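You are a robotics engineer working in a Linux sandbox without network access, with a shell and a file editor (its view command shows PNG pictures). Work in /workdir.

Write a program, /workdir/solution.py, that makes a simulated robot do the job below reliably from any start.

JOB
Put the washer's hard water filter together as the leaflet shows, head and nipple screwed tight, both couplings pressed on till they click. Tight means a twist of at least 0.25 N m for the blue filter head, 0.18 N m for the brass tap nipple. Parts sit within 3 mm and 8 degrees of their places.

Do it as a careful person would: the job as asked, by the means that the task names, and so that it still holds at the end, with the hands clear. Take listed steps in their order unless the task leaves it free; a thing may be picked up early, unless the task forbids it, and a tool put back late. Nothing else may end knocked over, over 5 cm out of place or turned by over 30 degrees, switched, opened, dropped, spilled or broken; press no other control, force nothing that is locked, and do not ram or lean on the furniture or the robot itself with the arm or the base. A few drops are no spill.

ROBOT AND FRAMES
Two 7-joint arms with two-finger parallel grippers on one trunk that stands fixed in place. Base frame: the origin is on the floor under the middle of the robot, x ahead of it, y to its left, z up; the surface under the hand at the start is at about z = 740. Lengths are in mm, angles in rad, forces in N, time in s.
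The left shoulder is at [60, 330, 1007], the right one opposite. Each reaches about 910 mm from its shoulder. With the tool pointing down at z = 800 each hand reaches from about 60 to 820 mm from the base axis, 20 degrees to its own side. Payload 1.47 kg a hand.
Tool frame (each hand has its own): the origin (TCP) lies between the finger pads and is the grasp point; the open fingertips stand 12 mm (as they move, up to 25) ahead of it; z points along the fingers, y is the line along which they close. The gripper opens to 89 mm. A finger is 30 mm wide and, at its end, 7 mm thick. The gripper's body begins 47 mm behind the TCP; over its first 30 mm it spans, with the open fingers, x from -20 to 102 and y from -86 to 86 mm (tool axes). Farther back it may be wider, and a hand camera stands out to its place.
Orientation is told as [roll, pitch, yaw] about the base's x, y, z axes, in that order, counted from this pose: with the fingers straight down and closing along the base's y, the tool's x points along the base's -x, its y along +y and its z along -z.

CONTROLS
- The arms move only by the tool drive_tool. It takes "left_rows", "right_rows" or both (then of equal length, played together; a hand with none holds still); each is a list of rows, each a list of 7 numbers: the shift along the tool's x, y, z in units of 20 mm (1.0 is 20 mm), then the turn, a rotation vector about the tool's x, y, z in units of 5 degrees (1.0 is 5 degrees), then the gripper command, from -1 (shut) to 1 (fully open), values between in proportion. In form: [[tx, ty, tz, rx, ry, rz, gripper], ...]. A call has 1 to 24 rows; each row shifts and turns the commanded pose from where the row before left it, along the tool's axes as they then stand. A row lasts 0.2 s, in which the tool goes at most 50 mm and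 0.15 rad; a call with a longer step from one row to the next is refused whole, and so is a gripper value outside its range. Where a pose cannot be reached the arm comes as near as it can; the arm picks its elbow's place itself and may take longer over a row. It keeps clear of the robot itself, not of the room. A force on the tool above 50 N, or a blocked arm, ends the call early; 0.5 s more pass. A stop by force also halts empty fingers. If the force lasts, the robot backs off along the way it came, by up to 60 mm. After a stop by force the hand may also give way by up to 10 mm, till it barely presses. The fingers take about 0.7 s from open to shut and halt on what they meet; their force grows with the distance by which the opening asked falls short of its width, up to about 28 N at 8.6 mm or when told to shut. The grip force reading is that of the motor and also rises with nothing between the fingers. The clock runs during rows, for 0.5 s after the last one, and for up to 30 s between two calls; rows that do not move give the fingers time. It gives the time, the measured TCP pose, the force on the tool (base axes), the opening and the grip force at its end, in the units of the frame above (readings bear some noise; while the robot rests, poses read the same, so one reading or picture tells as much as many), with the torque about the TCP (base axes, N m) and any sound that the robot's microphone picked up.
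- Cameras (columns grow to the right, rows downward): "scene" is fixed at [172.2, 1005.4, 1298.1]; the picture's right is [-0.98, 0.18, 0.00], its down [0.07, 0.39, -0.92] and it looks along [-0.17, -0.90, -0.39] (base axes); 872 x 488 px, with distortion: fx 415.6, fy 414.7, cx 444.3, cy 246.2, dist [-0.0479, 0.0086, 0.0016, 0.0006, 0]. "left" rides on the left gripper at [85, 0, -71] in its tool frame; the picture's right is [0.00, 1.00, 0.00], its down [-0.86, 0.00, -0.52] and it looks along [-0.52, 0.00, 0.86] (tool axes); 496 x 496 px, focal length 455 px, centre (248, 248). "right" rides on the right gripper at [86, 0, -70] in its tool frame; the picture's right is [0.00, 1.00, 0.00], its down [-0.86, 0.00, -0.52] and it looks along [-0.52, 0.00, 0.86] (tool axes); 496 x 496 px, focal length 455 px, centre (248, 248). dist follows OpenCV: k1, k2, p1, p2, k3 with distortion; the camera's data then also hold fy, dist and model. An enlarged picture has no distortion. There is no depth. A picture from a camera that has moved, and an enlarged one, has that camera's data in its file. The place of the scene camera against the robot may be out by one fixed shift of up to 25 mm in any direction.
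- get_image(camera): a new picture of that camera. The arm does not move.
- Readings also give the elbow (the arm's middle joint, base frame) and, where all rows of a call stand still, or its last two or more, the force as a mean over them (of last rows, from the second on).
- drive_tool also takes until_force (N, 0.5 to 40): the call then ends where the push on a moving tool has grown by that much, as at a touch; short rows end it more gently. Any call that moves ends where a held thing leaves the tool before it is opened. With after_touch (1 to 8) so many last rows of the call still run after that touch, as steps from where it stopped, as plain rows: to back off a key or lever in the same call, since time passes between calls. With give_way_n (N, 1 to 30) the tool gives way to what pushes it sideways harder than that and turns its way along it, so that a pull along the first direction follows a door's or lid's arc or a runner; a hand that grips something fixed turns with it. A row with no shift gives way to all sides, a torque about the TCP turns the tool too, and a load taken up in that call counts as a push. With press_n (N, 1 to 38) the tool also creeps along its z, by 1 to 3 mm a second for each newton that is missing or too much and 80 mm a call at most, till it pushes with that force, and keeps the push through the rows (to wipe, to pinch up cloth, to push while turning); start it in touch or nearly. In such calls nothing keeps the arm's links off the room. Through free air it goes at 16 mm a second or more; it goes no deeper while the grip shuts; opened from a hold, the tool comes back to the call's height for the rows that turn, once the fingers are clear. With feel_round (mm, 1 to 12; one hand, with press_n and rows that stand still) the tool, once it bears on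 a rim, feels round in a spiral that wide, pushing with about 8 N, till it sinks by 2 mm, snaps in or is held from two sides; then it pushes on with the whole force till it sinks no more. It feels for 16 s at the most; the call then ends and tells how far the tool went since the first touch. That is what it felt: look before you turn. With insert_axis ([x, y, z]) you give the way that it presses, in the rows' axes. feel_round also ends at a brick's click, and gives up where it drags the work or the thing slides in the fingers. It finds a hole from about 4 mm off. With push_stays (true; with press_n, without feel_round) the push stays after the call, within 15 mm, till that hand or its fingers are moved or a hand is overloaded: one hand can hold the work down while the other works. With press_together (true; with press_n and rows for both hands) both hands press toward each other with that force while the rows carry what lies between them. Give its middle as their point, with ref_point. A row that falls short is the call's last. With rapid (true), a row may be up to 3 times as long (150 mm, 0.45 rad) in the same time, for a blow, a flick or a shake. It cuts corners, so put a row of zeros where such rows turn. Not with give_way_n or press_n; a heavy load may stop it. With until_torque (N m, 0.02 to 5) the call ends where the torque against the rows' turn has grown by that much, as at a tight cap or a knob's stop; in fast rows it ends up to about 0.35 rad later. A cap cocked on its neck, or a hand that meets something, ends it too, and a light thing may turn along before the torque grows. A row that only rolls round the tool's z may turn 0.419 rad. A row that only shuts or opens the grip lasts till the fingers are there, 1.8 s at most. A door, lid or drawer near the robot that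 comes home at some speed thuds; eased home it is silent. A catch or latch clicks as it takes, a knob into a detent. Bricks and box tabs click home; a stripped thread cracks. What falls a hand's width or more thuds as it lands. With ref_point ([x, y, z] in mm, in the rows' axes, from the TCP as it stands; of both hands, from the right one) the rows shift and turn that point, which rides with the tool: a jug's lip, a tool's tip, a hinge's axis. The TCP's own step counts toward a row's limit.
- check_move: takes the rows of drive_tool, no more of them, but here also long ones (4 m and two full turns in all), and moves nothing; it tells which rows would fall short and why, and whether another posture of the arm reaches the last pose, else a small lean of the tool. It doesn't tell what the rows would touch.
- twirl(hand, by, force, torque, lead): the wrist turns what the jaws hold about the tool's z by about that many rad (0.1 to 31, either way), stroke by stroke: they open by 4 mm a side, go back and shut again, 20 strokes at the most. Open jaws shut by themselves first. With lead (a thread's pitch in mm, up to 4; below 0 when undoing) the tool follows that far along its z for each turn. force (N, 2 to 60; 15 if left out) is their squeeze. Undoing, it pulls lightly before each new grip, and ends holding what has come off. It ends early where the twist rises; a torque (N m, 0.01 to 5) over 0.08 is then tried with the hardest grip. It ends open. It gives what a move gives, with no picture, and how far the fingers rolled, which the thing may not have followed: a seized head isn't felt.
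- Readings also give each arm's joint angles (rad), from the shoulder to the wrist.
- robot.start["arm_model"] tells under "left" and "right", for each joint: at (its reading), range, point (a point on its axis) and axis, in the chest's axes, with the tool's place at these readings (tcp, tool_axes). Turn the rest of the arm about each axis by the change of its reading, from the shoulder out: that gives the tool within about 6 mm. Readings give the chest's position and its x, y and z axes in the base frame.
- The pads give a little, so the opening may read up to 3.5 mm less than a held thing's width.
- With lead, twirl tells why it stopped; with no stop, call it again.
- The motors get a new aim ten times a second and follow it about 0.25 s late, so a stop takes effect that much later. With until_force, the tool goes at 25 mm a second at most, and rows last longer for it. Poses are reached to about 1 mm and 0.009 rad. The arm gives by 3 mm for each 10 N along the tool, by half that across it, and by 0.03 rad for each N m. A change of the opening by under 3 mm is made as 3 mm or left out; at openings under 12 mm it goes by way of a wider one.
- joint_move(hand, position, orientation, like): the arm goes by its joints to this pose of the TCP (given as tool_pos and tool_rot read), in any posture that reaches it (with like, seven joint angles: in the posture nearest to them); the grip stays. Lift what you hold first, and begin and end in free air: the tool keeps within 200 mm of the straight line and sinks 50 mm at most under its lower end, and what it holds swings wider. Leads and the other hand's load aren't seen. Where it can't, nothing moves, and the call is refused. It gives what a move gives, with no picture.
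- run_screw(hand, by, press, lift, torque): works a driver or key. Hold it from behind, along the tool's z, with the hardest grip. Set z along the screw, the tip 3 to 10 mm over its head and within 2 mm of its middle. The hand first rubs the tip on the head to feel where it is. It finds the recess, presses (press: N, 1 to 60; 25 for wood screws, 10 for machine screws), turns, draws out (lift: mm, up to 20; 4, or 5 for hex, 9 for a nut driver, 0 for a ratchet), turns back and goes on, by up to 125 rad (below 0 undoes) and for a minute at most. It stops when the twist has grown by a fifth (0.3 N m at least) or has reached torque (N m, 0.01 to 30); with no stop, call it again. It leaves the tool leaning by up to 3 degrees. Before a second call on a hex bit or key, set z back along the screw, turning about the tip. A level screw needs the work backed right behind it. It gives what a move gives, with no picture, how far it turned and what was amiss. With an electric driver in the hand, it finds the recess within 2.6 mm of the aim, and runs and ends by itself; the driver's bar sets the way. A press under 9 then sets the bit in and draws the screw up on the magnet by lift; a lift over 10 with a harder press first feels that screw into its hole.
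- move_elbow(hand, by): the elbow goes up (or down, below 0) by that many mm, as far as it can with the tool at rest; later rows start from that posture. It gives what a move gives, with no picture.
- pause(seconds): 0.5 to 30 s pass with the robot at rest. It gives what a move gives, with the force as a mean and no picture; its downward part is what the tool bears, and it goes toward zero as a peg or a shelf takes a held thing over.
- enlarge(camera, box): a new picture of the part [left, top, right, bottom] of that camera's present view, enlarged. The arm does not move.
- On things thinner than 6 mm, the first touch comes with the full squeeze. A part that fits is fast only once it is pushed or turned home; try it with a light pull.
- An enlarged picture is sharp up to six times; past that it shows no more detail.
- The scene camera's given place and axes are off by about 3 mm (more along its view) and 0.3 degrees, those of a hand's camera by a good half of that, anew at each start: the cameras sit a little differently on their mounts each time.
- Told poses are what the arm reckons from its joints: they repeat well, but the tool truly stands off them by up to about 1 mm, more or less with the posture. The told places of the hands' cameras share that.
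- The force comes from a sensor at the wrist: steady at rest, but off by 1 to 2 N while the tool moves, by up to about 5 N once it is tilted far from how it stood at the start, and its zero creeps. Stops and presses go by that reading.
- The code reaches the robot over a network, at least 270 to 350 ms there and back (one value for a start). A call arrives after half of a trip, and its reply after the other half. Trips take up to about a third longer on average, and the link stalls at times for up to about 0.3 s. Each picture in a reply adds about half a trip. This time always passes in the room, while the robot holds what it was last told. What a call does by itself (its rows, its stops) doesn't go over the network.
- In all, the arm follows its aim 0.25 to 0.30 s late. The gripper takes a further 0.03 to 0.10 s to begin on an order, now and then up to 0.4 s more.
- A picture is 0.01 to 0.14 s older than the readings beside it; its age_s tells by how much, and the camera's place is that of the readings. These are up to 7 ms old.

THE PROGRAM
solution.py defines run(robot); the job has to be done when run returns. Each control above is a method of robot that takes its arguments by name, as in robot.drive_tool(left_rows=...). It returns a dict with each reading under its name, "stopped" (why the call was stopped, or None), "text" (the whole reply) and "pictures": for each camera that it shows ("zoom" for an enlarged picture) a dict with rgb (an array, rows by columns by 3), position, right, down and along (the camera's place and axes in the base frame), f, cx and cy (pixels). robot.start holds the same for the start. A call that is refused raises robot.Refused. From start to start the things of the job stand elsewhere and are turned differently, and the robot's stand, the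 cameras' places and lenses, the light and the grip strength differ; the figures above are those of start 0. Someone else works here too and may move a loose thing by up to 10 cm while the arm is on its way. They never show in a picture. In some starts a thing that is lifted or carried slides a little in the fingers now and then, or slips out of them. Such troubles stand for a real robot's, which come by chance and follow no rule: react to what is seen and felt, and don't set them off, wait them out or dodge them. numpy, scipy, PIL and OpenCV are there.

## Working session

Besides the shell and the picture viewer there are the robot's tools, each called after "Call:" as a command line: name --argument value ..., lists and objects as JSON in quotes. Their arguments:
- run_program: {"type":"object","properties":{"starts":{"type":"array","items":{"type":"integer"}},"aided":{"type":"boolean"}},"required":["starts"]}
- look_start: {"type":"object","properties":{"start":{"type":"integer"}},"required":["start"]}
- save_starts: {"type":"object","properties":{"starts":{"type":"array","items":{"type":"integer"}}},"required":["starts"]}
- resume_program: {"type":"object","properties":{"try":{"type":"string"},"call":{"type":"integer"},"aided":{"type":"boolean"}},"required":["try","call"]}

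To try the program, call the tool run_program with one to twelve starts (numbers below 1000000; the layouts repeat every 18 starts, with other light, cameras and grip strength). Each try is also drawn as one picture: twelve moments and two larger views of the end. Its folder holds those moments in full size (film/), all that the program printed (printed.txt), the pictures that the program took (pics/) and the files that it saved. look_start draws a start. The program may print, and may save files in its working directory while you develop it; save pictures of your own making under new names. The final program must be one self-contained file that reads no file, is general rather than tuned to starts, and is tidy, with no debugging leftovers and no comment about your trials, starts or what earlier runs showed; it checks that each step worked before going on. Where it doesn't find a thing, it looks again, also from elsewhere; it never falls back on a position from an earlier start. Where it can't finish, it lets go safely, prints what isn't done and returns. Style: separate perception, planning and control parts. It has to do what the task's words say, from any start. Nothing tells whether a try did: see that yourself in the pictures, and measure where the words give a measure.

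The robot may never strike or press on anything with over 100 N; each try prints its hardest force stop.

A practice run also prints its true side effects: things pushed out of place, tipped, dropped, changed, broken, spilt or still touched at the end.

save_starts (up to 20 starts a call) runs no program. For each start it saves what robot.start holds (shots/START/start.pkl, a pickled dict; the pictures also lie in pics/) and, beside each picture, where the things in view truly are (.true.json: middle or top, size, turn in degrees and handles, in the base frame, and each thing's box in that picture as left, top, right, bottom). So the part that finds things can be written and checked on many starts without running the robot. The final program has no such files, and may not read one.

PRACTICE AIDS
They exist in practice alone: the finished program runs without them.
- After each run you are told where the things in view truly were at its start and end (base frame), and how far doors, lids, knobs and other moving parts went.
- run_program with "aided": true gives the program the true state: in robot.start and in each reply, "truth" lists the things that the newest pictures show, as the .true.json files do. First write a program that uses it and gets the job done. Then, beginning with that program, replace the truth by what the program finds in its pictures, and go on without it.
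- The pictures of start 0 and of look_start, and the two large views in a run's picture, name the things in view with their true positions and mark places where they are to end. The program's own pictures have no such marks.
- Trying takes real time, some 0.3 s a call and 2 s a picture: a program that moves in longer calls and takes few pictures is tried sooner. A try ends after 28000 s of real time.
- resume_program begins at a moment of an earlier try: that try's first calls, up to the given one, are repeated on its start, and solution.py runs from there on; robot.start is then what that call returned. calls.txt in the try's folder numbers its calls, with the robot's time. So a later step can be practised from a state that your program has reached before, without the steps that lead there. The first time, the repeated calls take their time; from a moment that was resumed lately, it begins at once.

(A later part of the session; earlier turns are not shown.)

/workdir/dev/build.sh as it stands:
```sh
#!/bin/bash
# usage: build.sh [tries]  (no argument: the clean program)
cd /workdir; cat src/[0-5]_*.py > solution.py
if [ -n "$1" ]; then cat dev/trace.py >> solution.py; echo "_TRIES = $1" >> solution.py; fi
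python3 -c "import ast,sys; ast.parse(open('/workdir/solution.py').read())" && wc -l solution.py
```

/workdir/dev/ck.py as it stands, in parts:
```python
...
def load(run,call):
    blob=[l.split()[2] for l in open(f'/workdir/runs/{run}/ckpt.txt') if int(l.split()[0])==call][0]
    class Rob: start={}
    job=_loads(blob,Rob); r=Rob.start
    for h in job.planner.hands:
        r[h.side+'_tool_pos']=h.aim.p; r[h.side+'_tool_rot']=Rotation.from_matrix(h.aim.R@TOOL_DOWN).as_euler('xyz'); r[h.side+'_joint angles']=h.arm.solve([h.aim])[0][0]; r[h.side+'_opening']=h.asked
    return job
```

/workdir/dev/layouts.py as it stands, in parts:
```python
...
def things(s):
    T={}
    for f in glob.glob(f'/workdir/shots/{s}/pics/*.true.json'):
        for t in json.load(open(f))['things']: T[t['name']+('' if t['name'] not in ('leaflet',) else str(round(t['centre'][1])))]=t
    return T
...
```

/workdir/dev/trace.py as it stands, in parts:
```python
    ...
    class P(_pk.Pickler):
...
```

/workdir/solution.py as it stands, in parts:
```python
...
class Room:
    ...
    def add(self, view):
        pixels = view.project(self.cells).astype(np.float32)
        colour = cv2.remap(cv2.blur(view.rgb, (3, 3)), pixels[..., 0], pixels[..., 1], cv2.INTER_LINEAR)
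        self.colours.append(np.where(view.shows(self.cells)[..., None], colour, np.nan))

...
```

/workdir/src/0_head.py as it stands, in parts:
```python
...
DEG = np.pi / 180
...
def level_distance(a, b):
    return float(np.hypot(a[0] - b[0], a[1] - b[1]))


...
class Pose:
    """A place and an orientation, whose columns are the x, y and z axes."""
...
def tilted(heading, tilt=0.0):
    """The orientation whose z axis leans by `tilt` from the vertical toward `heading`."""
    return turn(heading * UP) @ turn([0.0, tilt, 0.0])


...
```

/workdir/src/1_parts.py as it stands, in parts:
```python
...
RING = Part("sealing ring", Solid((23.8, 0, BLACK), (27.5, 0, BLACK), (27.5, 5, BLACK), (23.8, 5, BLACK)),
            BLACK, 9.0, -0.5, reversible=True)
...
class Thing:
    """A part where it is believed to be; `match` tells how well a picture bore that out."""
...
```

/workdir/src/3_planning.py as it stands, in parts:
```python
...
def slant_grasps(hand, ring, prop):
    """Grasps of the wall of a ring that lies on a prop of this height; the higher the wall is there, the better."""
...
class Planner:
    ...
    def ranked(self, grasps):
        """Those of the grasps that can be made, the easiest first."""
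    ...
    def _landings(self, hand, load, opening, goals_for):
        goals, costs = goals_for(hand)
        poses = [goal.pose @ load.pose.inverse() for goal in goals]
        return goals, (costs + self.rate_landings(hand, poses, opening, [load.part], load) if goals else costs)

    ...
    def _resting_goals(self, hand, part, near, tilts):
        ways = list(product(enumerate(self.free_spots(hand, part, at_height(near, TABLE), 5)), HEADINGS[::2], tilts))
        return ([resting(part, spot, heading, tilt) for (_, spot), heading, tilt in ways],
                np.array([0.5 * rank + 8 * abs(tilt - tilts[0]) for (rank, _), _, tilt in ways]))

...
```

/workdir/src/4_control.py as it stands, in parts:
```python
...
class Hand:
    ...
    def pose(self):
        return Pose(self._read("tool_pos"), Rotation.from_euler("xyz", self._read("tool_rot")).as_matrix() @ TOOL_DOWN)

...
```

```bash
cd /workdir && sed -n 1,300p src/2_perception.py
```

```text
# =====================================================================================
# Perception
# =====================================================================================

WOOD_COLOUR = np.array([180.0, 160.0, 131.0])
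USUAL_BRIGHTNESS = 128.0  # of the wood in a picture
EDGE_BINS = 8
SURE_MATCH, GOOD_MATCH, FAIR_MATCH, POOR_MATCH = 0.62, 0.5, 0.35, 0.2
CLEARLY_BETTER = 0.07
BY_MATCH = attrgetter("match")


def ramp(value, zero, one):
    return np.clip((value - zero) / (one - zero), 0, 1)


def band(value, low, high, soft):
    return ramp(value, low - soft, low) * ramp(value, high + soft, high)


def paint_maps(rgb):
    """How much each pixel looks like each paint, in a picture balanced on the table's wood."""
    hue, chroma, light = cv2.split(cv2.cvtColor(rgb / np.float32(WOOD_COLOUR[0]), cv2.COLOR_RGB2HSV))
    hue = (hue + 60) % 360 - 60
    neutral = ramp(chroma, 0.21, 0.13)
    bright = ramp(light, 1.15, 1.3) * ramp(chroma, 0.25, 0.35)
    vivid = np.maximum(ramp(chroma, 0.38, 0.52), bright)
    maps = {
        BLUE: band(hue, 190, 225, 20) * ramp(chroma, 0.08, 0.22),
        GREEN: band(hue, 100, 160, 25) * ramp(chroma, 0.08, 0.2),
        RED: band(hue, -15, 9, 8) * ramp(chroma, 0.25, 0.42),
        ORANGE: band(hue, 20, 40, 8) * vivid + 0.8 * band(hue, 48, 52, 8) * bright,
        BRASS: band(hue, 35, 56, 7) * vivid,
        YELLOW: band(hue, 41, 62, 6) * vivid * ramp(light, 0.15, 0.6),
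        WHITE: neutral * ramp(light, 0.7, 1.15),
        STEEL: np.maximum(neutral, ramp(chroma, 0.4, 0.3) * ramp(light, 0.7, 0.45) * 0.7),
        GREY: ramp(chroma, 0.24, 0.14) * band(light, 0.3, 0.8, 0.3),
        BLACK: ramp(light, 0.7, 0.4) * ramp(chroma, 0.42, 0.28),
        WOOD: band(hue, 28, 48, 8) * band(chroma, 0.23, 0.36, 0.07) * band(light, 0.45, 1.4, 0.15),
    }
    return np.clip([maps[paint] for paint in range(len(PAINTS))], 0, 1).astype(np.float32)


def finger_boxes(opening):
    """The corners of boxes round the fingers and their links, in the tool frame."""
    tip, inner = finger_reach(opening), opening / 2
    spans = [((-16, 16), (inner - 0.3, inner + 8), (tip + 1, tip - 12)),
             ((-16, 16), (inner - 0.3, inner + 15), (tip - 10, tip - 38)),
             ((-12, 12), (inner + 3, inner + 45), (tip - 30, -60))]
    return [np.array(list(product(*span))) * [1, side, 1] for span in spans for side in (1, -1)]


def camera_pose(picture):
    axes = np.column_stack([picture["right"], picture["down"], picture["along"]])
    return Pose(np.array(picture["position"], float), Rotation.from_matrix(axes).as_matrix())


class Lens:
    """What has been learnt about one hand's camera: its colour cast and how it truly sits."""

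    PLACE = np.array([85.15, 0.0, -70.15])  # in the tool frame
    MOUNT_SPREAD = np.array([1.5, 1.5, 2.2, 0.003, 0.003, 0.003])

    def __init__(self, picture, tool):
        self.mount = Pose(self.PLACE, tool.R.T @ camera_pose(picture).R)
        self.offsets = []  # of the camera's told places from where the tool's readings put it
        self.focal, self.size = picture["f"], picture["rgb"].shape[0]
        self.centre = np.array([picture["cx"], picture["cy"]])
        self.cast = None
        self.error = np.zeros(6)
        self.calibrated = False

    @staticmethod
    def corrected(camera, error):
        return camera @ Pose(error[:3], turn(error[3:]))

    def pose_in(self, picture, tool):
        """The camera's pose for this picture, brought into line with the tool's readings."""
        told = camera_pose(picture)
        self.offsets.append(told.p - tool.apply(self.PLACE))
        return told.shifted(-np.median(self.offsets, axis=0))

    def box_round(self, tool, point, radius):
        """The part of the camera's view that shows a ball round this point."""
        seen = (tool @ self.mount).inverse().apply(point)
        half = np.clip(self.focal * radius / seen[2], self.size / 12, self.size / 2)
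        x, y = np.clip(self.centre + self.focal * seen[:2] / seen[2], half, self.size - half)
        return [float(v) for v in (x - half, y - half, x + half, y + half)]

    def learn_cast(self, picture):
        """Take the colour cast from a picture whose middle shows mostly table."""
        middle = slice(self.size // 4, 3 * self.size // 4)
        cast = WOOD_COLOUR / np.median(picture["rgb"][middle, middle, :3], axis=(0, 1))
        self.cast = cast / cast[1]

    def calibrate(self, sightings):
        """Find the mounting error that makes views of one point agree; return what is left, in mm."""
        rays = [view.camera.inverse().apply(point) for view, point in sightings]
        height = sightings[0][1][2]

        def misfits(unknowns):
            cameras = [self.corrected(view.told, unknowns[:6]) for view, _ in sightings]
            return np.concatenate([(camera.p + camera.R @ ray * (height - camera.p[2]) / (camera.R @ ray)[2])[:2]
                                   - unknowns[6:] for camera, ray in zip(cameras, rays)])

        best = least_squares(lambda x: np.concatenate([misfits(x) / 0.15, x[:6] / self.MOUNT_SPREAD]),
                             np.concatenate([np.zeros(6), sightings[0][1][:2]]), x_scale="jac").x
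        left_over = float(np.abs(misfits(best)).max())
        if left_over < 0.6:
            self.error, self.calibrated = best[:6], True
        return left_over


class View:
    """One picture of a hand's camera, made ready for matching shapes near `focus`."""

    MARGIN = 90

    def __init__(self, picture, lens, tool, opening, focus):
        self.told = lens.pose_in(picture, tool)
        self.tool = self.told @ lens.mount.inverse()
        self.camera = lens.corrected(self.told, lens.error)
        self.eye = self.camera.p
        self.focal, self.centre = picture["f"], np.array([picture["cx"], picture["cy"]]) - 0.5
        self.scale = self.focal / np.linalg.norm(focus - self.eye)
        rgb = np.asarray(picture["rgb"], np.float32)[..., :3]
        self.clear = np.ones(rgb.shape[:2], np.uint8)
        for box in finger_boxes(opening):
            self.cover(self.tool.apply(box), 0.0 if lens.calibrated else 2.5)
        self.rgb = self._balanced(rgb * lens.cast.astype(np.float32))
        self.shrink = min(1.0, 1.6 / self.scale)

    def _balanced(self, rgb):
        sample = rgb[::4, ::4]
        hue, chroma, light = cv2.split(cv2.cvtColor(sample, cv2.COLOR_RGB2HSV))
        wood = (self.clear[::4, ::4] > 0) & (hue > 25) & (hue < 50) & (chroma > 0.2) & (chroma < 0.4) & (light > 40)
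        trust = ramp(wood.mean(), 0.03, 0.3)
        brightness = USUAL_BRIGHTNESS + (trust * (np.percentile(light[wood], 60) - USUAL_BRIGHTNESS) if trust else 0.0)
        return rgb * np.float32(WOOD_COLOUR[0] / brightness)

    def project(self, points):
        seen = (points - self.eye) @ self.camera.R
        return self.centre + self.focal * seen[..., :2] / np.maximum(seen[..., 2:], 1.0)

    def on_level(self, pixels, z):
        flat = (np.asarray(pixels, float) - self.centre) / self.focal
        rays = np.concatenate([flat, np.ones(flat.shape[:-1] + (1,))], -1) @ self.camera.R.T
        return self.eye + rays * (z - self.eye[2]) / np.minimum(rays[..., 2:], -0.05)

    def cover(self, points, margin=0.0):
        """Leave out the region in which these points lie."""
        points = np.concatenate([points + margin * side * axis for axis in self.camera.R.T[:2] for side in (1, -1)])
        cv2.fillConvexPoly(self.clear, cv2.convexHull(np.round(self.project(points)).astype(np.int32)), 0)

    def shows(self, points):
        pixels = np.round(self.project(points)).astype(int)
        inside = ((pixels >= 2) & (pixels < len(self.clear) - 2)).all(-1)
        pixels = pixels * inside[..., None]
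        return inside & (self.clear[pixels[..., 1], pixels[..., 0]] > 0)

    def _shrunk(self, image):
        return cv2.resize(image, None, fx=self.shrink, fy=self.shrink, interpolation=cv2.INTER_AREA)

    def small(self, points):
        """Where points fall in the reduced maps."""
        return (self.project(points) + 0.5) * self.shrink - 0.5

    @cached_property
    def tone(self):
        return cv2.GaussianBlur(np.sqrt(self.rgb), (0, 0), 1.0)

    @cached_property
    def paints(self):
        return paint_maps(cv2.GaussianBlur(self._shrunk(self.rgb), (0, 0), 0.6))

    @cached_property
    def darkness(self):
        return ramp(self._shrunk(self.rgb)[..., 1], 150, 60)

    @cached_property
    def clear_small(self):
        return self._shrunk(self.clear.astype(np.float32)) > 0.9

    @cached_property
    def evidence(self):
        """Maps of paints and of edges in each direction, framed by a margin that tells nothing."""
        tone = cv2.GaussianBlur(np.sqrt(self._shrunk(self.rgb)), (0, 0), 0.7)
        gx, gy = (cv2.Sobel(tone, cv2.CV_32F, *order) / 8 for order in ((1, 0), (0, 1)))
        directions = np.arange(EDGE_BINS) * np.pi / EDGE_BINS
        slopes = [np.linalg.norm(gx * np.cos(a) + gy * np.sin(a), axis=2) for a in directions]
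        whole = np.sqrt((gx ** 2 + gy ** 2).sum(2))
        edges = [cv2.GaussianBlur((slope ** 2 / (whole ** 2 + 0.12)) ** 2, (0, 0), 0.6) for slope in slopes]
        maps = np.where(self.clear_small, np.concatenate([self.paints, edges]), 0.25).astype(np.float32)
        return np.pad(maps, ((0, 0), (self.MARGIN,) * 2, (self.MARGIN,) * 2), constant_values=0.25)

    def edge_normals(self, features):
        pixels = self.project(features.edges)
        return pixels, unit(self.project(features.edges + 0.1 * features.tangents) - pixels)[:, ::-1] * [1, -1]

    def nearest_edges(self, pixels, normals, reach):
        """Distance along each normal to the clearest edge within reach, and its contrast."""
        steps = np.arange(-np.ceil(reach) - 1.5, np.ceil(reach) + 1.6, 0.5)
        line = (pixels[:, None] + normals[:, None] * steps[:, None]).astype(np.float32)
        tones = cv2.remap(self.tone, line[..., 0], line[..., 1], cv2.INTER_LINEAR, borderMode=cv2.BORDER_REPLICATE)
        contrast, steps = np.linalg.norm(tones[:, 4:] - tones[:, :-4], axis=2), steps[2:-2]
        left, middle, right = contrast[:, :-2], contrast[:, 1:-1], contrast[:, 2:]
        peaks = middle * ((middle >= left) & (middle > right))
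        row, best = np.arange(len(pixels)), np.argmax(peaks * np.exp(-(steps[1:-1] / reach) ** 2), 1)
        left, middle, right = left[row, best], middle[row, best], right[row, best]
        offset = np.clip(0.25 * (right - left) / np.maximum(2 * middle - left - right, 1e-6), -0.25, 0.25)
        return steps[1:-1][best] + offset, peaks[row, best]


def match_shifts(view, thing, shifts):
    """How well the thing, moved by each of the shifts, explains the picture (0 to 1)."""
    features = thing.part.shape.features(thing.pose, view.eye)
    if not len(features.faces) or not len(features.edges):
        return np.zeros(len(shifts))
    maps = view.evidence
    size = maps.shape[1]
    moves = np.round(view.small(thing.middle + shifts) - view.small(thing.middle)).astype(int)

    def mean_at(points, layers):
        pixels = np.round(view.small(points)).astype(int) + view.MARGIN
        places = np.clip(pixels + moves[:, None], 0, size - 1)
        return maps.ravel()[(layers * size + places[..., 1]) * size + places[..., 0]].mean(1)

    normals = view.edge_normals(features)[1]
    directions = np.round(np.arctan2(normals[:, 1], normals[:, 0]) * EDGE_BINS / np.pi).astype(int) % EDGE_BINS
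    thin = slice(None, None, 1 + len(normals) // 150)
    outline = mean_at(features.edges[thin], len(PAINTS) + directions[thin])
    paint = mean_at(features.faces, features.paints)
    apart = 1 - mean_at(features.fringe, thing.part.key_paint) if len(features.fringe) else 1.0
    return np.sqrt(outline * paint * apart)


def best_match(view, guesses, reach, step=1.5, axes=np.eye(3)[:2]):
    """The best of the guesses, each tried at all shifts along the axes within reach."""
    offsets = np.arange(-round(reach / step), round(reach / step) + 1) * step
    shifts = np.array(list(product(offsets, repeat=len(axes)))) @ axes
    best = replace(guesses[0], match=0.0)
    for guess in guesses:
        scores = match_shifts(view, guess, shifts)
        if scores.max() > best.match:
            best = Thing(guess.part, guess.pose.shifted(shifts[scores.argmax()]), float(scores.max()))
    return best


def refine(view, thing, freedom, axes=np.eye(3)):
    """Fit the thing's edges to the picture.

    `freedom` gives the expected error of three shifts along `axes` and three turns about them.
    """
    change = np.zeros(6)
    middle, pose = thing.middle, thing.pose
    for reach in (2.5, 1.8, 1.2, 0.8, 0.6, 0.5):
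        features = thing.part.shape.features(pose, view.eye).kept(view.shows)
        if len(features.edges) < 20:
            return replace(thing, match=0.0)
        pixels, normals = view.edge_normals(features)
        distances, contrast = view.nearest_edges(pixels, normals, max(1.5, reach * view.scale))
        motions = list(axes.T) + [np.cross(axis, features.edges - middle) for axis in axes.T]
        slopes = np.column_stack([np.sum((view.project(features.edges + 1e-3 * m) - pixels) * normals, 1) * 1e3
                                  for m in motions])
        spread, step = max(0.7, 0.25 * reach * view.scale), np.zeros(6)
        prior = 1 / np.maximum(freedom, 1e-5) ** 2
        for _ in range(4):
            weights = 0.1 * np.minimum(contrast / 0.8, 1) ** 2 / (spread ** 2 + (distances - slopes @ step) ** 2)
            step = np.linalg.solve(slopes.T * weights @ slopes + np.diag(prior),
                                   slopes.T @ (weights * distances) - prior * change)
        change += step
        rotation = turn(axes @ change[3:])
        pose = Pose(middle + axes @ change[:3] + rotation @ (thing.pose.p - middle), rotation @ thing.pose.R)
    fitted = Thing(thing.part, pose)
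    return replace(fitted, match=float(match_shifts(view, fitted, np.zeros((1, 3)))[0]))


def resting(part, place, heading, tilt, floor=TABLE):
    """The part at rest on a level floor, with its middle over this place."""
    axes = tilted(heading, tilt)
    if part is BOWL:
        return Thing(part, Pose(at_height(place, floor), axes))
    origin = place - axes[:, 2] * part.shape.height / 2
    return Thing(part, Pose(at_height(origin, floor + part.shape.depth_below(axes[:, 2])), axes))


def come_to_rest(thing):
    """A thing that is let go on the table stays as it is, or rocks over its rim on to its foot."""
    part = thing.part
    if part is BOWL or any(abs(thing.tilt - tilt) < 10 * DEG for tilt in part.lies_at + part.lands_at):
        return thing
    return resting(part, thing.pose.p - part.shape.radius * (1 - np.cos(thing.tilt)) * level(thing.heading), 0.0, 0.0)


def ways_to_rest(part, view, spot, fallen):
    """All the ways in which the part could rest so as to show its key paint at this pixel."""
    if part is BOWL:
        centre = view.on_level(spot, TABLE + BASE_HEIGHT)
        return [resting(part, centre - 25 * level(h), h, 0.0) for h in HEADINGS]
    floors = (TABLE + REST_HEIGHT, TABLE) if part is RING else (TABLE,)
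```

```bash
cd /workdir && sed -n 300,560p src/2_perception.py; cat dev/ck.py dev/multi.py dev/show.py
```

```text
    floors = (TABLE + REST_HEIGHT, TABLE) if part is RING else (TABLE,)
    ways = [(0.0, 0.0, floor) for floor in floors]
    for tilt in part.lies_at + part.lands_at * fallen:
        distinct = 1 if tilt == np.pi else len(HEADINGS) // (1 + part.reversible)
        ways += [(heading, tilt, TABLE) for heading in HEADINGS[:distinct]]
    guesses = []
    for way in ways:
        guess = resting(part, np.zeros(3), *way)
        guesses.append(resting(part, view.on_level(spot, guess.middle[2]), *way))
    return guesses


def ways_to_be_propped(part, view, spot):
    """The ring, or the bowl's base, at this pixel with one edge on the table and the other on something."""
    if part is RING:
        return [resting(RING, view.on_level(spot, TABLE + 12), heading, tilt * DEG)
                for heading, tilt in product(HEADINGS[::2], (14, 24, 34))]
    guesses = []
    for heading, pivot, tilt in product(HEADINGS, HEADINGS[::3], np.array([12, 24, 36]) * DEG):
        axes = tilted(heading) @ turn(tilt * level(pivot))
        pose = Pose(UP * (TABLE - (BOWL.shape.rim @ axes[2]).min()), axes)
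        deck = pose.apply([25, 0, BASE_HEIGHT])
        guesses.append(Thing(BOWL, pose.shifted(view.on_level(spot, deck[2]) - deck)))
    return guesses


def settle(view, thing):
    """Refine a thing in the ways that its support leaves free."""
    for _ in range(3):
        if thing.propped:
            thing = refine(view, thing, np.array([5, 5, 5, 0.1, 0.1, 0.1]))
    if thing.propped:
        return thing
    if thing.part is BOWL:
        return refine(view, resting(BOWL, thing.pose.p, thing.heading, 0.0), np.array([5, 5, 0, 0, 0, 0.2]))
    if abs(thing.pose.z[2]) > 0.99:
        return refine(view, thing, np.array([5, 5, 0, 0, 0, 0]))
    return refine(view, thing, np.array([5, 5, 0.3, 0, 0.05, 0.2]), tilted(heading_of(thing.pose.z)))


def likely_spots(view, part, allowed, count=3):
    """Pixels round which the part's key paint stands out from the table."""
    size = view.scale * view.shrink * (38 if part is BOWL else part.shape.radius)
    paint = view.darkness if part is RING else view.paints[part.key_paint]
    inside, around = (cv2.GaussianBlur(paint * view.clear_small, (0, 0), k * size) for k in (0.55, 1.6))
    response = inside - 0.8 * around
    on_wood = cv2.GaussianBlur(view.paints[WOOD], (0, 0), size + 12 * view.scale * view.shrink) > 0.25
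    peak = response == ndimage.maximum_filter(response, int(size) | 1)
    rows, columns = np.nonzero(peak & (response > 0.025) & on_wood)
    spots = (np.column_stack([columns, rows]) + 0.5) / view.shrink - 0.5
    spots = spots[np.argsort(-response[rows, columns])]
    return [spot for spot in spots if allowed(view.on_level(spot, TABLE + 10))][:count]


def best_settled(view, guesses, reach, finalists=3):
    """The best of the guesses once each is shifted within reach and the likeliest are refined."""
    step = 4.3 if guesses[0].part is BOWL else 2.0
    rough = sorted((best_match(view, [guess], reach, step) for guess in guesses), key=BY_MATCH, reverse=True)
    return max([settle(view, best_match(view, [thing], step, 0.7)) for thing in rough[:finalists]
                if thing.match >= 0.6 * rough[0].match], key=BY_MATCH)


def detect_at(view, part, spot, fallen=False, reach=14.0):
    """The best way in which the part could rest within reach of this pixel."""
    seen = best_settled(view, ways_to_rest(part, view, spot, fallen), reach)
    if part in (BOWL, RING) and fallen and seen.match < SURE_MATCH:
        propped = best_settled(view, ways_to_be_propped(part, view, spot), reach, 10)
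        return propped if propped.match > seen.match + CLEARLY_BETTER else seen
    return seen


def detect(view, part, allowed, fallen):
    """Places where the picture seems to show the part. The thin ring may lie beside a darker thing."""
    reach = {BOWL: 30.0, RING: 60.0}.get(part, 14.0)
    return [detect_at(view, part, spot, fallen, reach) for spot in likely_spots(view, part, allowed)]


def identify(view, guess, parts, fallen):
    """Which of the parts an enlarged view shows where this one was guessed."""
    spot = view.project(guess.middle)
    rivals = [recheck(view, guess, fallen)]
    if guess.part is not BOWL:
        rivals += [detect_at(view, part, spot, reach=26.0 if fallen else 14.0)
                   for part in parts if part is not guess.part]
    return max(rivals, key=BY_MATCH)


def refit_bowl(view, pose):
    """The bowl near this pose, or end for end: where the tube hides much of the base, the two look alike."""
    def near(half_turn):
        turned = [Thing(BOWL, pose.rolled((half_turn + angle) * DEG)) for angle in (0, -6, 6)]
        return settle(view, best_match(view, turned, 9.0, 1.0))

    same_way, other_way = near(0), near(180)
    return other_way if other_way.match > max(same_way.match, SURE_MATCH) else same_way


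def recheck(view, thing, fallen=True):
    """The thing as this picture shows it, if it is still about where it was."""
    if thing.part is BOWL:
        as_before = refine(view, thing, np.array([1.0, 1.0, 0, 0, 0, 0.02]))
        afresh, margin = refit_bowl(view, thing.pose), 0.04
    else:
        as_before = settle(view, best_match(view, [thing], 9.0, 1.0))
        afresh = detect_at(view, thing.part, view.project(thing.middle), fallen)
        margin = CLEARLY_BETTER if abs(afresh.tilt - as_before.tilt) > 45 * DEG else 0.02
    return afresh if afresh.match > as_before.match + margin else as_before


def fit_landmark(view, landmark):
    """Where an upright part of the filter is, at its known height."""
    return refine(view, best_match(view, [landmark], 5.0, 0.7), np.array([3.0, 3.0, 0, 0, 0, 0]))


def fit_droop(view, load):
    """How a ring hangs from the fingers that hold its wall."""
    grip = UP * finger_reach(RING.width)
    droops = np.arange(-24, 25, 1.5) * DEG
    hangs = [Pose(grip, turn([droop, 0, 0])) @ load.pose.shifted(-grip) for droop in droops]
    matches = np.array([best_match(view, [Thing(RING, view.tool @ hang)], 1.5, 0.5, view.tool.R.T[:2]).match
                        for hang in hangs])
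    best = np.argmax(matches - 0.5 * np.minimum(np.abs(droops), 0.1))
    return Thing(RING, hangs[best], float(matches[best]))


def fit_in_hand(view, load):
    """Where a held part sits between the fingers: a little aside, or sunk along their pads."""
    if load.part is RING:
        return fit_droop(view, load)
    expected = Thing(load.part, view.tool @ load.pose)
    sight, across = unit(expected.middle - view.eye), view.tool.R[:, 1]
    axes = np.column_stack([unit(np.cross(across, sight)), across, sight])
    sunk = best_match(view, [replace(expected, pose=expected.pose.shifted(-4 * UP))], 9.0, 0.5, UP[None])
    kept, sunk = (refine(view, guess, np.array([1.0, 0.2, 2.0, 0.0, 0.01, 0.0]), axes) for guess in (expected, sunk))
    best = sunk if sunk.match > kept.match + CLEARLY_BETTER else kept
    aside, down = (np.linalg.solve(np.column_stack([way, across, sight]), best.middle - expected.middle)[0] * way
                   for way in (unit(np.cross(across, UP)), UP))
    shift = aside if np.linalg.norm(aside) < 1.8 else down
    return Thing(load.part, view.tool.inverse() @ expected.pose.shifted(shift), best.match)


def paint_share(view, points, paint):
    """How much of this paint the picture shows at these points."""
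    columns, rows = np.round(view.small(points[view.shows(points)])).astype(int).T
    return float(view.paints[paint][rows, columns].sum()) / max(len(rows), 1)


def shows_paint(view, thing):
    """Whether the picture has the thing's key paint where it should be."""
    features = thing.part.shape.features(thing.pose, view.eye)
    return paint_share(view, features.faces[features.paints == thing.part.key_paint], thing.part.key_paint) > 0.25


def shows_ribs(view, strainer):
    """Whether light and dark alternate round the strainer's disc, half of which the flange may hide."""
    circle = strainer.pose.apply(Solid.around(15.0, 2.8, np.arange(0, 360, 4) * DEG))
    pixels = np.round(view.project(circle)).astype(int)
    tones = view.tone[..., 1][tuple(np.clip(pixels, 0, len(view.tone) - 1).T[::-1])]
    return np.percentile(np.abs(np.diff(tones)), 70) > 0.38


def fit_height(view, thing, low, high):
    """The part, kept on its upright axis, at the height between these that suits the picture best."""
    middle = Thing(thing.part, Pose(at_height(thing.pose.p, TABLE + (low + high) / 2), thing.pose.R))
    rises = np.arange(low - high, high - low + 1, 8.0) / 2
    guesses = [replace(middle, pose=middle.pose.shifted(UP * rise)) for rise in rises]
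    up_and_across = np.array([UP, unit(np.cross(UP, view.eye - middle.middle))])
    return refine(view, best_match(view, guesses, 3.0, 0.5, up_and_across), np.array([0.3, 0.3, 2.0, 0.01, 0.01, 0.0]))


def fit_ring(view, home):
    """The ring as it lies on its flange, is wedged aslant on the neck, hangs from it or rests on the rim."""
    across = unit(np.cross(UP, view.eye - home.middle))

    def by_flanks(ring):
        top = ring.pose.apply(Solid.around(25.6, 5.0, np.arange(0, 360, 3) * DEG))
        top = top[np.argsort(top @ across)]
        black = np.mean([paint_share(view, flank, BLACK) for flank in (top[:15], top[-15:])])
        return replace(ring, match=ring.match * float(ramp(black, 0.1, 0.8)))

    def fitted(ways, freedom):
        poses = [Pose(at_height(home.pose.p + aside * level(heading), TABLE + height), tilted(heading, tilt * DEG))
                 for height, aside, tilt in ways for heading in (HEADINGS if tilt else [0.0])]
        guesses = sorted((by_flanks(best_match(view, [Thing(RING, pose)], 3.0, 1.0)) for pose in poses), key=BY_MATCH)
        return [by_flanks(refine(view, guess, np.array(freedom))) for guess in guesses[-4:]]

    askew = [(NECK_TOP, 0, 0), (93.5, 0, 12), (94.5, 0, 16), (94.5, 0, 21),
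             (94, 5, 30), (93.5, 8, 39), (93, 10, 47), (92.5, 11, 55)]
    return max(fitted([(home.pose.p[2] - TABLE, 0, 0)], [1.0, 1.0, 1.0, 0.01, 0.01, 0.0])
               + fitted(askew, [1.5, 1.5, 1.5, 0.08, 0.08, 0.08]), key=BY_MATCH)


class Room:
    """The table as the pictures show it: its near edge, the wall at its right and what stands on it."""

    CELL = 5.0
    XS, YS = np.arange(150, 1000, CELL), np.arange(-750, 460, CELL)
    LEAFLET_LEAN = 33 * DEG

    def __init__(self):
        self.cells = np.stack(np.broadcast_arrays(self.XS[:, None], self.YS, TABLE), -1)
        self.colours = []
        self.near, self.wall, self.doubt = 250.0, -490.0, 90.0
        self.back = np.full(len(self.YS), 2000.0)
        self.clutter = []

    def add(self, view):
        pixels = view.project(self.cells).astype(np.float32)
        colour = cv2.remap(cv2.blur(view.rgb, (3, 3)), pixels[..., 0], pixels[..., 1], cv2.INTER_LINEAR)
        self.colours.append(np.where(view.shows(self.cells)[..., None], colour, np.nan))

    @staticmethod
    def _rise(places, layers, within):
        """Where, along the first axis of the layers, the values rise most."""
        steps = np.ma.masked_invalid(np.concatenate([layer[3:] - layer[:-3] for layer in layers], 1))
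        rises = np.ma.median(steps, axis=1).filled(0.0) * (steps.count(1) > 20)
        middles = (places[3:] + places[:-3]) / 2
        return float(middles[np.argmax(np.convolve(rises, np.ones(3), "same") * within(middles))])

    def measure(self, things):
        """Work out the bounds; every thing that was found lies inside them."""
        places = np.array([thing.middle[:2] for thing in things])
        self.doubt = 5.0
        light = [np.log(colour[:, self.YS > -450, 0] + 5) for colour in self.colours]
        self.near = self._rise(self.XS, light, lambda x: x < places[:, 0].min() - 15)
        warmth = [np.log((colour[..., 1] + 5) / (colour[..., 2] + 5))[self.XS > self.near + 20].T
                  for colour in self.colours]
        self.wall = self._rise(self.YS, warmth, lambda y: y < places[:, 1].min() - 15)
        wood = np.max([paint_maps(np.nan_to_num(colour))[WOOD] for colour in self.colours], 0)
        seen = np.any([np.isfinite(colour[..., 0]) for colour in self.colours], 0)
        apart = np.linalg.norm(self.cells[:, :, None, :2] - places, axis=-1).min(-1)
        other = (wood < 0.35) & seen & (apart > 45) & (self.XS[:, None] > self.near + 25) & (self.YS > self.wall + 30)
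        solid = ndimage.binary_closing(other, np.ones((3, 3))) | ~seen
        large = other & ndimage.binary_opening(solid, np.ones((14, 14)))
        large = ndimage.binary_opening(large, np.ones((3, 14)))
        self.back = ndimage.minimum_filter1d(np.where(large, self.XS[:, None], 2000.0).min(0), 13)
        small = ndimage.binary_opening(other & (apart > 110) & (self.XS[:, None] < self.back - 20), np.ones((3, 3)))
        self.clutter = [(*self.cells[box].mean((0, 1))[:2], self.CELL * np.hypot(*small[box].shape) / 2, TABLE + 40)
                        for box in ndimage.find_objects(ndimage.label(small)[0])]

    def behind(self, points):
        return np.interp(points[..., 1], self.YS, self.back)

    def clearance(self, points):
        """Distance to the wall, or to the leaflet that leans back from its foot."""
        leaflet = ((self.behind(points) - points[..., 0]) * np.cos(self.LEAFLET_LEAN)
                   + (points[..., 2] - TABLE) * np.sin(self.LEAFLET_LEAN))
        return np.minimum(points[..., 1] - self.wall, leaflet)

    def holds(self, point):
        """Whether a part may lie here."""
        return self.inset(point) > -self.doubt and point[0] < min(self.behind(point) - 8, 830) and point[1] < 400

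    def inset(self, points):
        """How far inside the table's bounds the points lie."""
        x, y = points[..., 0], points[..., 1]
        return np.minimum.reduce([x - self.near, y - self.wall, self.behind(points) - x])


"""load a checkpoint offline: job = load(run, call)"""
import pickle,glob,os,sys
os.chdir('/tmp')
for f in sorted(glob.glob('/workdir/src/[0-5]_*.py')): exec(compile(open(f).read(),f,'exec'))
exec(open('/workdir/dev/trace.py').read())
def load(run,call):
    blob=[l.split()[2] for l in open(f'/workdir/runs/{run}/ckpt.txt') if int(l.split()[0])==call][0]
    class Rob: start={}
    job=_loads(blob,Rob); r=Rob.start
    for h in job.planner.hands:
        r[h.side+'_tool_pos']=h.aim.p; r[h.side+'_tool_rot']=Rotation.from_matrix(h.aim.R@TOOL_DOWN).as_euler('xyz'); r[h.side+'_joint angles']=h.arm.solve([h.aim])[0][0]; r[h.side+'_opening']=h.asked
    return job
"""multi.py tries [exp.py|-] run:call:stop_part ...  one solution.py for several resumes"""
import sys,subprocess
subprocess.run(['/workdir/dev/build.sh',sys.argv[1]],stdout=subprocess.DEVNULL)
D={}
for a in sys.argv[3:]:
    run,call,stop=a.split(':'); call=int(call)
    blob=[l.split()[2] for l in open(f'/workdir/runs/{run}/ckpt.txt') if int(l.split()[0])==call][0]
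    t=[float(l.split()[1]) for l in open(f'/workdir/runs/{run}/log.txt') if l.split() and l.split()[0]==str(call)][-1]
    D[t]=(blob,call,stop); print(run,call,t)
open('/workdir/solution.py','a').write(f'''
_BLOBS = {D!r}
_run0, _fit0 = run, Job.fit
def _fit1(self, step):
    _fit0(self, step)
    if step.part is globals().get(_STOP): raise RuntimeError("stop here")
Job.fit = _fit1
def run(robot):
    global _BLOB, _N0, _STOP
    t = min(_BLOBS, key=lambda t: abs(t - robot.start["clock"])); print("resume at", t, robot.start["clock"])
    _BLOB, _N0, _STOP = _BLOBS[t]
    _run0(robot)
''' + (open(sys.argv[2]).read() if sys.argv[2]!='-' else ''))
"""show.py run pics... [-s size] [-c cols] [-n no overlay]"""
import pickle,argparse,os
exec(open('/workdir/dev/pt.py').read())
PARTS={p.name:p for p in list(globals().values()) if isinstance(p,Part)}
def picfiles(run): return [None]+[f for f in sorted(glob.glob(f'{run}/pics/*.png')) if not os.path.basename(f).startswith('000_')]
def unflat(t): return Thing(PARTS[t[0]],Pose(t[1],t[2]),t[3])
def fits(run): return pickle.load(open(run+'/fits.pkl','rb'))['fits']
def review(run,rec,files=None):
    L=Lens.__new__(Lens); L.mount=Pose(*rec['mount']); L.cast=rec['cast']; L.error=rec['error']; L.calibrated=rec['calibrated']
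    L.pose_in=lambda p,t: camera_pose(p).shifted(-rec.get('shift',np.zeros(3)))
    v=View(load((files or picfiles(run))[rec['pic']]),L,None,rec['opening'],rec['focus'])
    for pts,m in rec['covers']: v.cover(pts,m)
    return v
def world(v,rec,key='out'):
    t=unflat(rec[key]); return Thing(t.part,v.tool@t.pose,t.match) if rec['fn']=='fit_in_hand' else t
def sheet(ims,cols,size,labels=None):
    rows=(len(ims)+cols-1)//cols; S=np.zeros((rows*size,cols*size,3),np.uint8)
    for i,im in enumerate(ims):
        im=cv2.resize(im,(size,size),interpolation=cv2.INTER_AREA)
        if labels: cv2.putText(im,labels[i],(3,13),0,.45,(255,255,0),1)
        S[i//cols*size:][:size,i%cols*size:][:,:size]=im
    Image.fromarray(S).save('/tmp/a.png')
if __name__=='__main__':
    a=argparse.ArgumentParser(); a.add_argument('run'); a.add_argument('p',nargs='+'); a.add_argument('-s',type=int,default=400); a.add_argument('-c',type=int,default=4); a.add_argument('-n',action='store_true'); a=a.parse_args()
    ims=[];labs=[]; run=a.run
    for p in a.p:
        if not p.isdigit(): run=p; continue
        run=glob.glob(f'/workdir/runs/{run}')[0] if not run.startswith('/') else run
        F=picfiles(run); r=[r for r in fits(run) if r['pic']==int(p)]
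        if r:
            v=review(run,r[-1],F); ims.append(overlay(v,[] if a.n else [world(v,r[-1])])); labs.append(f"p{p} {r[-1]['out'][0]} {r[-1]['out'][3]:.2f}")
        else: ims.append(load(F[int(p)])['rgb']); labs.append(f'p{p}')
    sheet(ims,min(a.c,len(ims)),a.s,labs)
```

```bash
cd /workdir && for s in 287 289 299 298; do echo "=== $s"; grep -v '^$' runs/058_start$s/printed.txt | cut -c1-150 | head -14; cut -c1-10 runs/058_start$s/ckpt.txt | tr '\n' ' '; echo; grep -n "sealing ring" runs/058_start$s/log.txt | cut -c1-190 | tail -4; done
```

```text
=== 287
DROP part [ -46.8 -105.4   55. ]
Trying again: no way to lay the sealing ring flat.
Trying again: no way to lay the sealing ring flat.
Trying again: no way to lay the sealing ring flat.
Trying again: no way to lay the sealing ring flat.
Trying again: no way to lay the sealing ring flat.
Trying again: no way to lay the sealing ring flat.
Trying again: no way to lay the sealing ring flat.
FAILED too many tries
63 fit eJz 96 fit eJz 117 fit eJ 138 fit eJ 159 fit eJ 180 fit eJ 201 fit eJ 
188: 201  725.7 TROUBLE NoWay no way to lay the sealing ring flat
190: 201  725.7 FIT sealing ring
204: 222  828.8   identify p96 sealing ring m0.72 at [ 545.7 -112.5  747.6] tilt 17.0 h151 moved [ 0.3  0.4 -0.6] err [ 1.7  1.5 -2.4] true tilt 17
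206: 222  828.8 TROUBLE NoWay no way to lay the sealing ring flat
=== 289
DROP part [-132.    24.7   55. ]
Trying again: no way to lay the sealing ring flat.
Trying again: no way to lay the sealing ring flat.
Trying again: no way to lay the sealing ring flat.
Trying again: no way to lay the sealing ring flat.
Trying again: no way to lay the sealing ring flat.
Trying again: no way to lay the sealing ring flat.
Trying again: no way to lay the sealing ring flat.
FAILED too many tries
61 fit eJz 90 fit eJz 110 fit eJ 134 fit eJ 158 fit eJ 182 fit eJ 206 fit eJ 
196: 206  708.8 TROUBLE NoWay no way to lay the sealing ring flat
198: 206  708.8 FIT sealing ring
214: 229  818.1   identify p99 sealing ring m0.74 at [ 378.1 -168.9  754.1] tilt 32.2 h-177 moved [-0.5 -0.2  1.9] err [ 0.1  2.1 -2.9] true tilt 32
216: 229  818.1 TROUBLE NoWay no way to lay the sealing ring flat
=== 299
DROP part [-137.1  -62.9   55. ]
Trying again: the sealing ring is nowhere to be seen.
Trying again: the sealing ring is nowhere to be seen.
Trying again: the sealing ring is nowhere to be seen.
Trying again: the sealing ring is nowhere to be seen.
Trying again: the sealing ring is nowhere to be seen.
Trying again: the sealing ring is nowhere to be seen.
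Trying again: the sealing ring is nowhere to be seen.
FAILED too many tries
60 fit eJz 100 fit eJ 137 fit eJ 220 fit eJ 259 fit eJ 296 fit eJ 378 fit eJ 
324: 378 1666.8 FIT sealing ring
344: 408 1835.4 INSPECT sealing ring
347: 411 1850.3   fit_ring p182 sealing ring m0.08 at [431.2  36.9 836.1] tilt 37.9 h-136 moved [-7.5 -3.2  7.6] err [-38.8 129.9  79.1] true tilt 35
348: 411 1850.3 TROUBLE Trouble the sealing ring is nowhere to be seen
=== 298
Trying again: the filter bowl has slipped.
DROP rest [215.3 -60.5  35. ]
Trying again: the fingers missed the sealing ring.
Trying again: the sealing ring is not where it was.
Trying again: the filter bowl met something where it was to stand.
Trying again: the sealing ring is nowhere to be seen.
Trying again: the sealing ring is nowhere to be seen.
Trying again: the sealing ring has slipped.
Trying again: the fingers missed the sealing ring.
FAILED too many tries
79 fit eJz 91 fit eJz 96 fit eJz 144 fit eJ 182 fit eJ 221 fit eJ 287 seat e 290 fit eJ 298 fit eJ 
298: 298 1056.1 FIT sealing ring
300: 298 1056.1 TAKE left sealing ring cost 4.1
305: 303 1067.4   recheck p104 sealing ring m0.64 at [420.5 -67.6 755.5] tilt 0.0 h0 moved [ 1.2  0.4 -0. ] err [0.5 2.4 5.5] true tilt 165
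309: 306 1074.1 TROUBLE Trouble the fingers missed the sealing ring
```

```bash
cd /workdir && python3 dev/show.py 058_start287 96 058_start289 99 -s 400 -c 2 -n; grep -n "identify\|get_image\|enlarge" runs/058_start299/log.txt | cut -c1-170 | sed -n 14,24p
```

```text
22:  24   47.3   identify p17 filter head m0.83 at [ 554.4 -411.7  755.5] tilt 0.0 h0 moved [ 0.   0.1 -0. ] err [-0.6  1.3  0.5] true tilt 0
23:  25   47.3   identify p18 grey coupling m0.60 at [ 280.3 -343.5  751.9] tilt 99.1 h89 moved [ 0.6 -0.2 -0. ] err [-1.7  2.5 -0.1] true tilt 100
77:  79  205.0   identify p33 white cartridge m0.77 at [ 552.5 -187.9  758. ] tilt 0.0 h-0 moved [13.  -3.1  7.8] err [-0.5  1.1 -0. ] true tilt 0
78:  80  205.0   identify p34 filter head m0.80 at [ 553.9 -413.3  755.5] tilt 0.0 h0 moved [ 4.6  4.2 13. ] err [-1.1 -0.3  0.5] true tilt 0
80:  83  225.0   identify p36 orange cartridge m0.81 at [468.3 -84.6 753. ] tilt 0.0 h-0 moved [-3.3  5.6  0.5] err [-0.7 -0.6 -0. ] true tilt 0
86:  92  276.4   identify p40 orange cartridge m0.83 at [467.5 -84.9 753. ] tilt 0.0 h-0 moved [-0.8  7.  -1.4] err [-1.5 -0.9  0. ] true tilt 0
107: 116  384.8   identify p50 white cartridge m0.77 at [ 553.3 -188.   758. ] tilt 0.0 h0 moved [ 2.6 -1.9  0.2] err [ 0.3  1.  -0. ] true tilt 0
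108: 117  384.8   identify p51 filter head m0.80 at [ 554.4 -413.7  755.5] tilt 0.0 h0 moved [16.3  3.3 -0. ] err [-0.6 -0.7  0.5] true tilt 0
110: 120  399.7   identify p53 orange cartridge m0.82 at [468.8 -84.8 753. ] tilt 0.0 h-0 moved [-1.3  6.9 -0.9] err [-0.2 -0.8 -0. ] true tilt 0
116: 129  449.8   identify p57 orange cartridge m0.83 at [467.9 -84.9 753. ] tilt 0.0 h-0 moved [-0.6  7.6 -1.9] err [-1.1 -0.9  0. ] true tilt 0
138: 153  565.5   identify p67 white cartridge m0.77 at [ 553.5 -187.8  758. ] tilt 0.0 h-0 moved [10.4 -4.3  9.6] err [ 0.5  1.2 -0. ] true tilt 0
```

View /tmp/a.png

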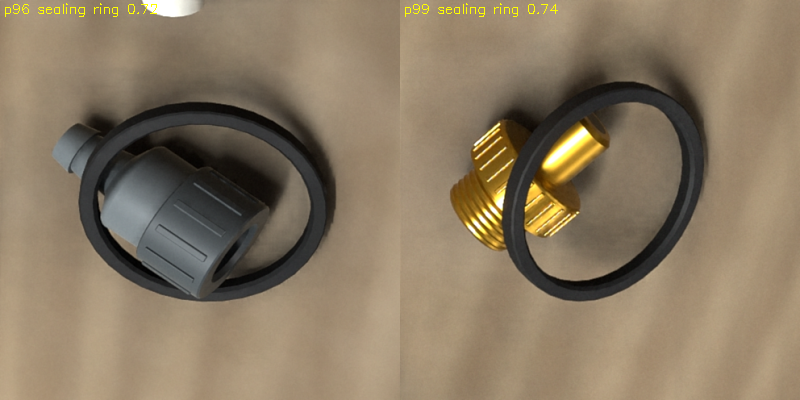

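```bash
cd /workdir && cat > /tmp/t1.py <<'E'
exec(open('/workdir/dev/ck.py').read())
for run,call,p,t,h in (('058_start289',206,[378.1,-168.9,754.1],32.2,-177),('058_start287',201,[545.7,-112.5,747.6],17,151)):
    job=load(run,call); W=job.world; P=job.planner
    R=tilted(h*DEG,t*DEG); ring=Thing(RING,Pose(np.array(p)-2.5*R[:,2],R)); W.things[RING]=ring
    print({k.name:np.round(v.middle) for k,v in W.things.items() if level_distance(v.middle,p)<90})
    for prop in (13.,0.):
        g=P.ranked([g for hand in P.hands for g in slant_grasps(hand,ring,prop)])
        print(prop,len(g),[(x.hand.side,round(x.cost),round(float((x.pose.p-ring.middle)[:2]@R[:2,2]/np.sin(t*DEG)))) for x in g[:6]])
        for x in g[:2]:
            goals,costs=P._landings(x.hand,x.load,x.opening,lambda hand:P._resting_goals(hand,RING,ring.middle,(0.0,ring.tilt)))
            print('  landing',len(goals),np.min(costs))
E
python3 /tmp/t1.py
```

```text
{'tap nipple': array([ 387., -167.,  754.]), 'sealing ring': array([ 378., -169.,  754.])}
13.0 0 []
0.0 0 []
{'grey coupling': array([ 555., -115.,  752.]), 'yellow coupling': array([ 558., -186.,  752.]), 'sealing ring': array([ 546., -112.,  748.])}
13.0 0 []
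0.0 0 []<string>:100: DeprecationWarning: Pickle, copy, and deepcopy support will be removed from itertools in Python 3.14.
```

```bash
cd /workdir && dev/build.sh && awk 'length>120{print FILENAME": "FNR}' solution.py; python3 - <<'E'
import ast,re
src=open('/workdir/solution.py').read(); t=ast.parse(src)
names=set()
for n in ast.walk(t):
    if isinstance(n,(ast.FunctionDef,ast.ClassDef)): names.add(n.name)
    if isinstance(n,ast.Assign):
        for x in n.targets:
            for y in ast.walk(x):
                if isinstance(y,ast.Name): names.add(y.id)
                if isinstance(y,ast.Attribute): names.add(y.attr)
    if isinstance(n,(ast.Import,ast.ImportFrom)):
        for a in n.names: names.add(a.asname or a.name)
    if isinstance(n,ast.arg): names.add(n.arg)
print([n for n in names if len(re.findall(r'\b'+re.escape(n)+r'\b',src))<2])
E
python3 -m pyflakes solution.py 2>&1 | head; (time timeout 560 python3 dev/fake.py "range(18)" 1 2>&1 | tail -22 | cut -c1-150)
```

```text
2436 solution.py
['__matmul__']
python3.13: No module named pyflakes
0 OK  16s jm91 st[520.  60.]75 bowl:r0/5 stee:l0/0 whit:r0/4 gree:l6/6 oran:r0/1 seal:l0/0 head:r0/0 scre:r0/1 tap:r35/4 tap:r0/2 yell:r35/4 yell:r0/2
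1 OK  13s jm83 st[420. -40.]75 bowl:l0/3 stee:r0/0 whit:l0/2 gree:r6/5 oran:r0/0 seal:l0/0 head:l0/1 scre:r0/0 tap:r50/4 tap:r0/3 yell:r30/7 yell:r0/2
2 OK  13s jm87 st[440. 120.]75 bowl:r0/5 stee:r0/1 whit:r0/1 gree:r0/1 oran:l0/0 seal:l0/0 head:r0/0 scre:l0/0 tap:r20/3 tap:r55/2 tap:l0/0 yell:r35/4
3 OK  9s jm84 st[360.  20.]75 bowl:r0/8 stee:r0/2 whit:r0/0 gree:r0/1 oran:l0/1 seal:l0/0 head:l0/2 scre:r0/3 tap:r25/4 tap:r0/1 yell:r25/7 yell:r0/1 
4 OK  14s jm82 st[540.  60.]75 bowl:r0/7 stee:r0/0 whit:r0/2 gree:r0/0 oran:r0/2 seal:r0/0 head:r0/3 scre:r0/0 tap:r10/3 tap:r55/2 tap:r0/0 yell:l0/3 
5 OK  13s jm89 st[520.  20.]75 bowl:r0/7 stee:l0/0 whit:l0/2 gree:l0/1 oran:l0/0 seal:r10/8 head:r0/1 scre:r0/3 tap:r30/3 tap:r0/0 yell:r10/3 yell:r30
6 OK  13s jm87 st[480.  40.]75 bowl:r0/5 stee:l0/1 whit:r0/0 gree:l0/1 oran:l0/0 seal:l0/3 head:r0/0 scre:l0/1 tap:r35/3 tap:r0/1 yell:r0/3 yell:r30/3
7 OK  15s jm96 st[440. -60.]75 bowl:r0/5 stee:l0/1 whit:l0/0 gree:r0/1 oran:r0/0 seal:l0/4 head:r0/0 scre:l0/4 tap:r20/5 tap:r55/3 tap:r0/0 yell:r30/4
8 OK  14s jm91 st[ 500. -120.]75 bowl:l0/5 stee:r0/0 whit:r0/0 gree:r0/2 oran:r0/0 seal:l0/0 head:r0/0 scre:r0/2 tap:r10/5 tap:r55/2 tap:r0/0 yell:r10
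9 OK  12s jm82 st[380. 180.]75 bowl:r0/8 stee:r0/2 whit:l0/1 gree:r0/3 oran:l0/0 seal:l0/0 head:r0/0 scre:r0/1 tap:r30/4 tap:l0/0 yell:l30/5 yell:l0/0
10 OK  14s jm95 st[ 440. -140.]75 bowl:l0/9 stee:r0/0 whit:l0/1 gree:l0/2 oran:l0/0 seal:r0/0 head:r0/0 scre:r0/0 tap:r25/4 tap:r0/0 yell:r30/5 yell:r
11 OK  9s jm80 st[420.  40.]75 bowl:r0/7 stee:r18/11 whit:r0/1 gree:l0/1 oran:l0/0 seal:l0/0 head:r0/2 scre:r12/7 tap:r45/5 tap:r0/3 yell:r35/4 yell:l
12 OK  11s jm85 st[440. 140.]75 bowl:r0/6 stee:l0/0 whit:r0/0 gree:l0/1 oran:r0/1 seal:l0/0 head:r0/3 scre:r6/5 tap:r10/10 tap:r55/3 tap:r0/1 yell:r30
13 OK  14s jm87 st[400. 120.]75 bowl:r0/5 stee:l0/0 whit:r0/0 gree:r0/3 oran:r12/6 seal:l0/0 head:l0/1 scre:r0/1 tap:r10/4 tap:r55/2 tap:l0/1 yell:r10
14 OK  13s jm85 st[440.  80.]75 bowl:l0/4 stee:r0/4 whit:l0/2 gree:l0/1 oran:l0/0 seal:l0/0 head:r0/0 scre:r0/1 tap:r25/9 tap:l0/0 yell:r35/4 yell:r0/
15 OK  15s jm87 st[440.  80.]75 bowl:r0/4 stee:l0/1 whit:l0/1 gree:l0/2 oran:r0/0 seal:l0/0 head:l0/1 scre:r0/3 tap:r25/8 tap:r0/1 yell:r35/4 yell:r0/
16 OK  13s jm88 st[360. 180.]75 bowl:r0/7 stee:l0/3 whit:r0/1 gree:l0/2 oran:l0/0 seal:r0/0 head:l0/1 scre:r12/6 tap:r22/10 tap:r55/2 tap:r0/1 yell:r3
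17 OK  13s jm86 st[440. -40.]75 bowl:l0/3 stee:l0/2 whit:r0/0 gree:r0/0 oran:r0/1 seal:l0/0 head:r6/5 scre:r0/1 tap:r35/4 tap:r0/3 yell:r30/9 yell:r0/
real	3m54.206s
user	3m50.138s
sys	0m0.419s
```

```bash
cd /workdir && cp -r src bak/src_059 && dev/build.sh && cp solution.py bak/solution_clean_c.py && dev/build.sh 12
```

```text
2436 solution.py
2571 solution.py
```

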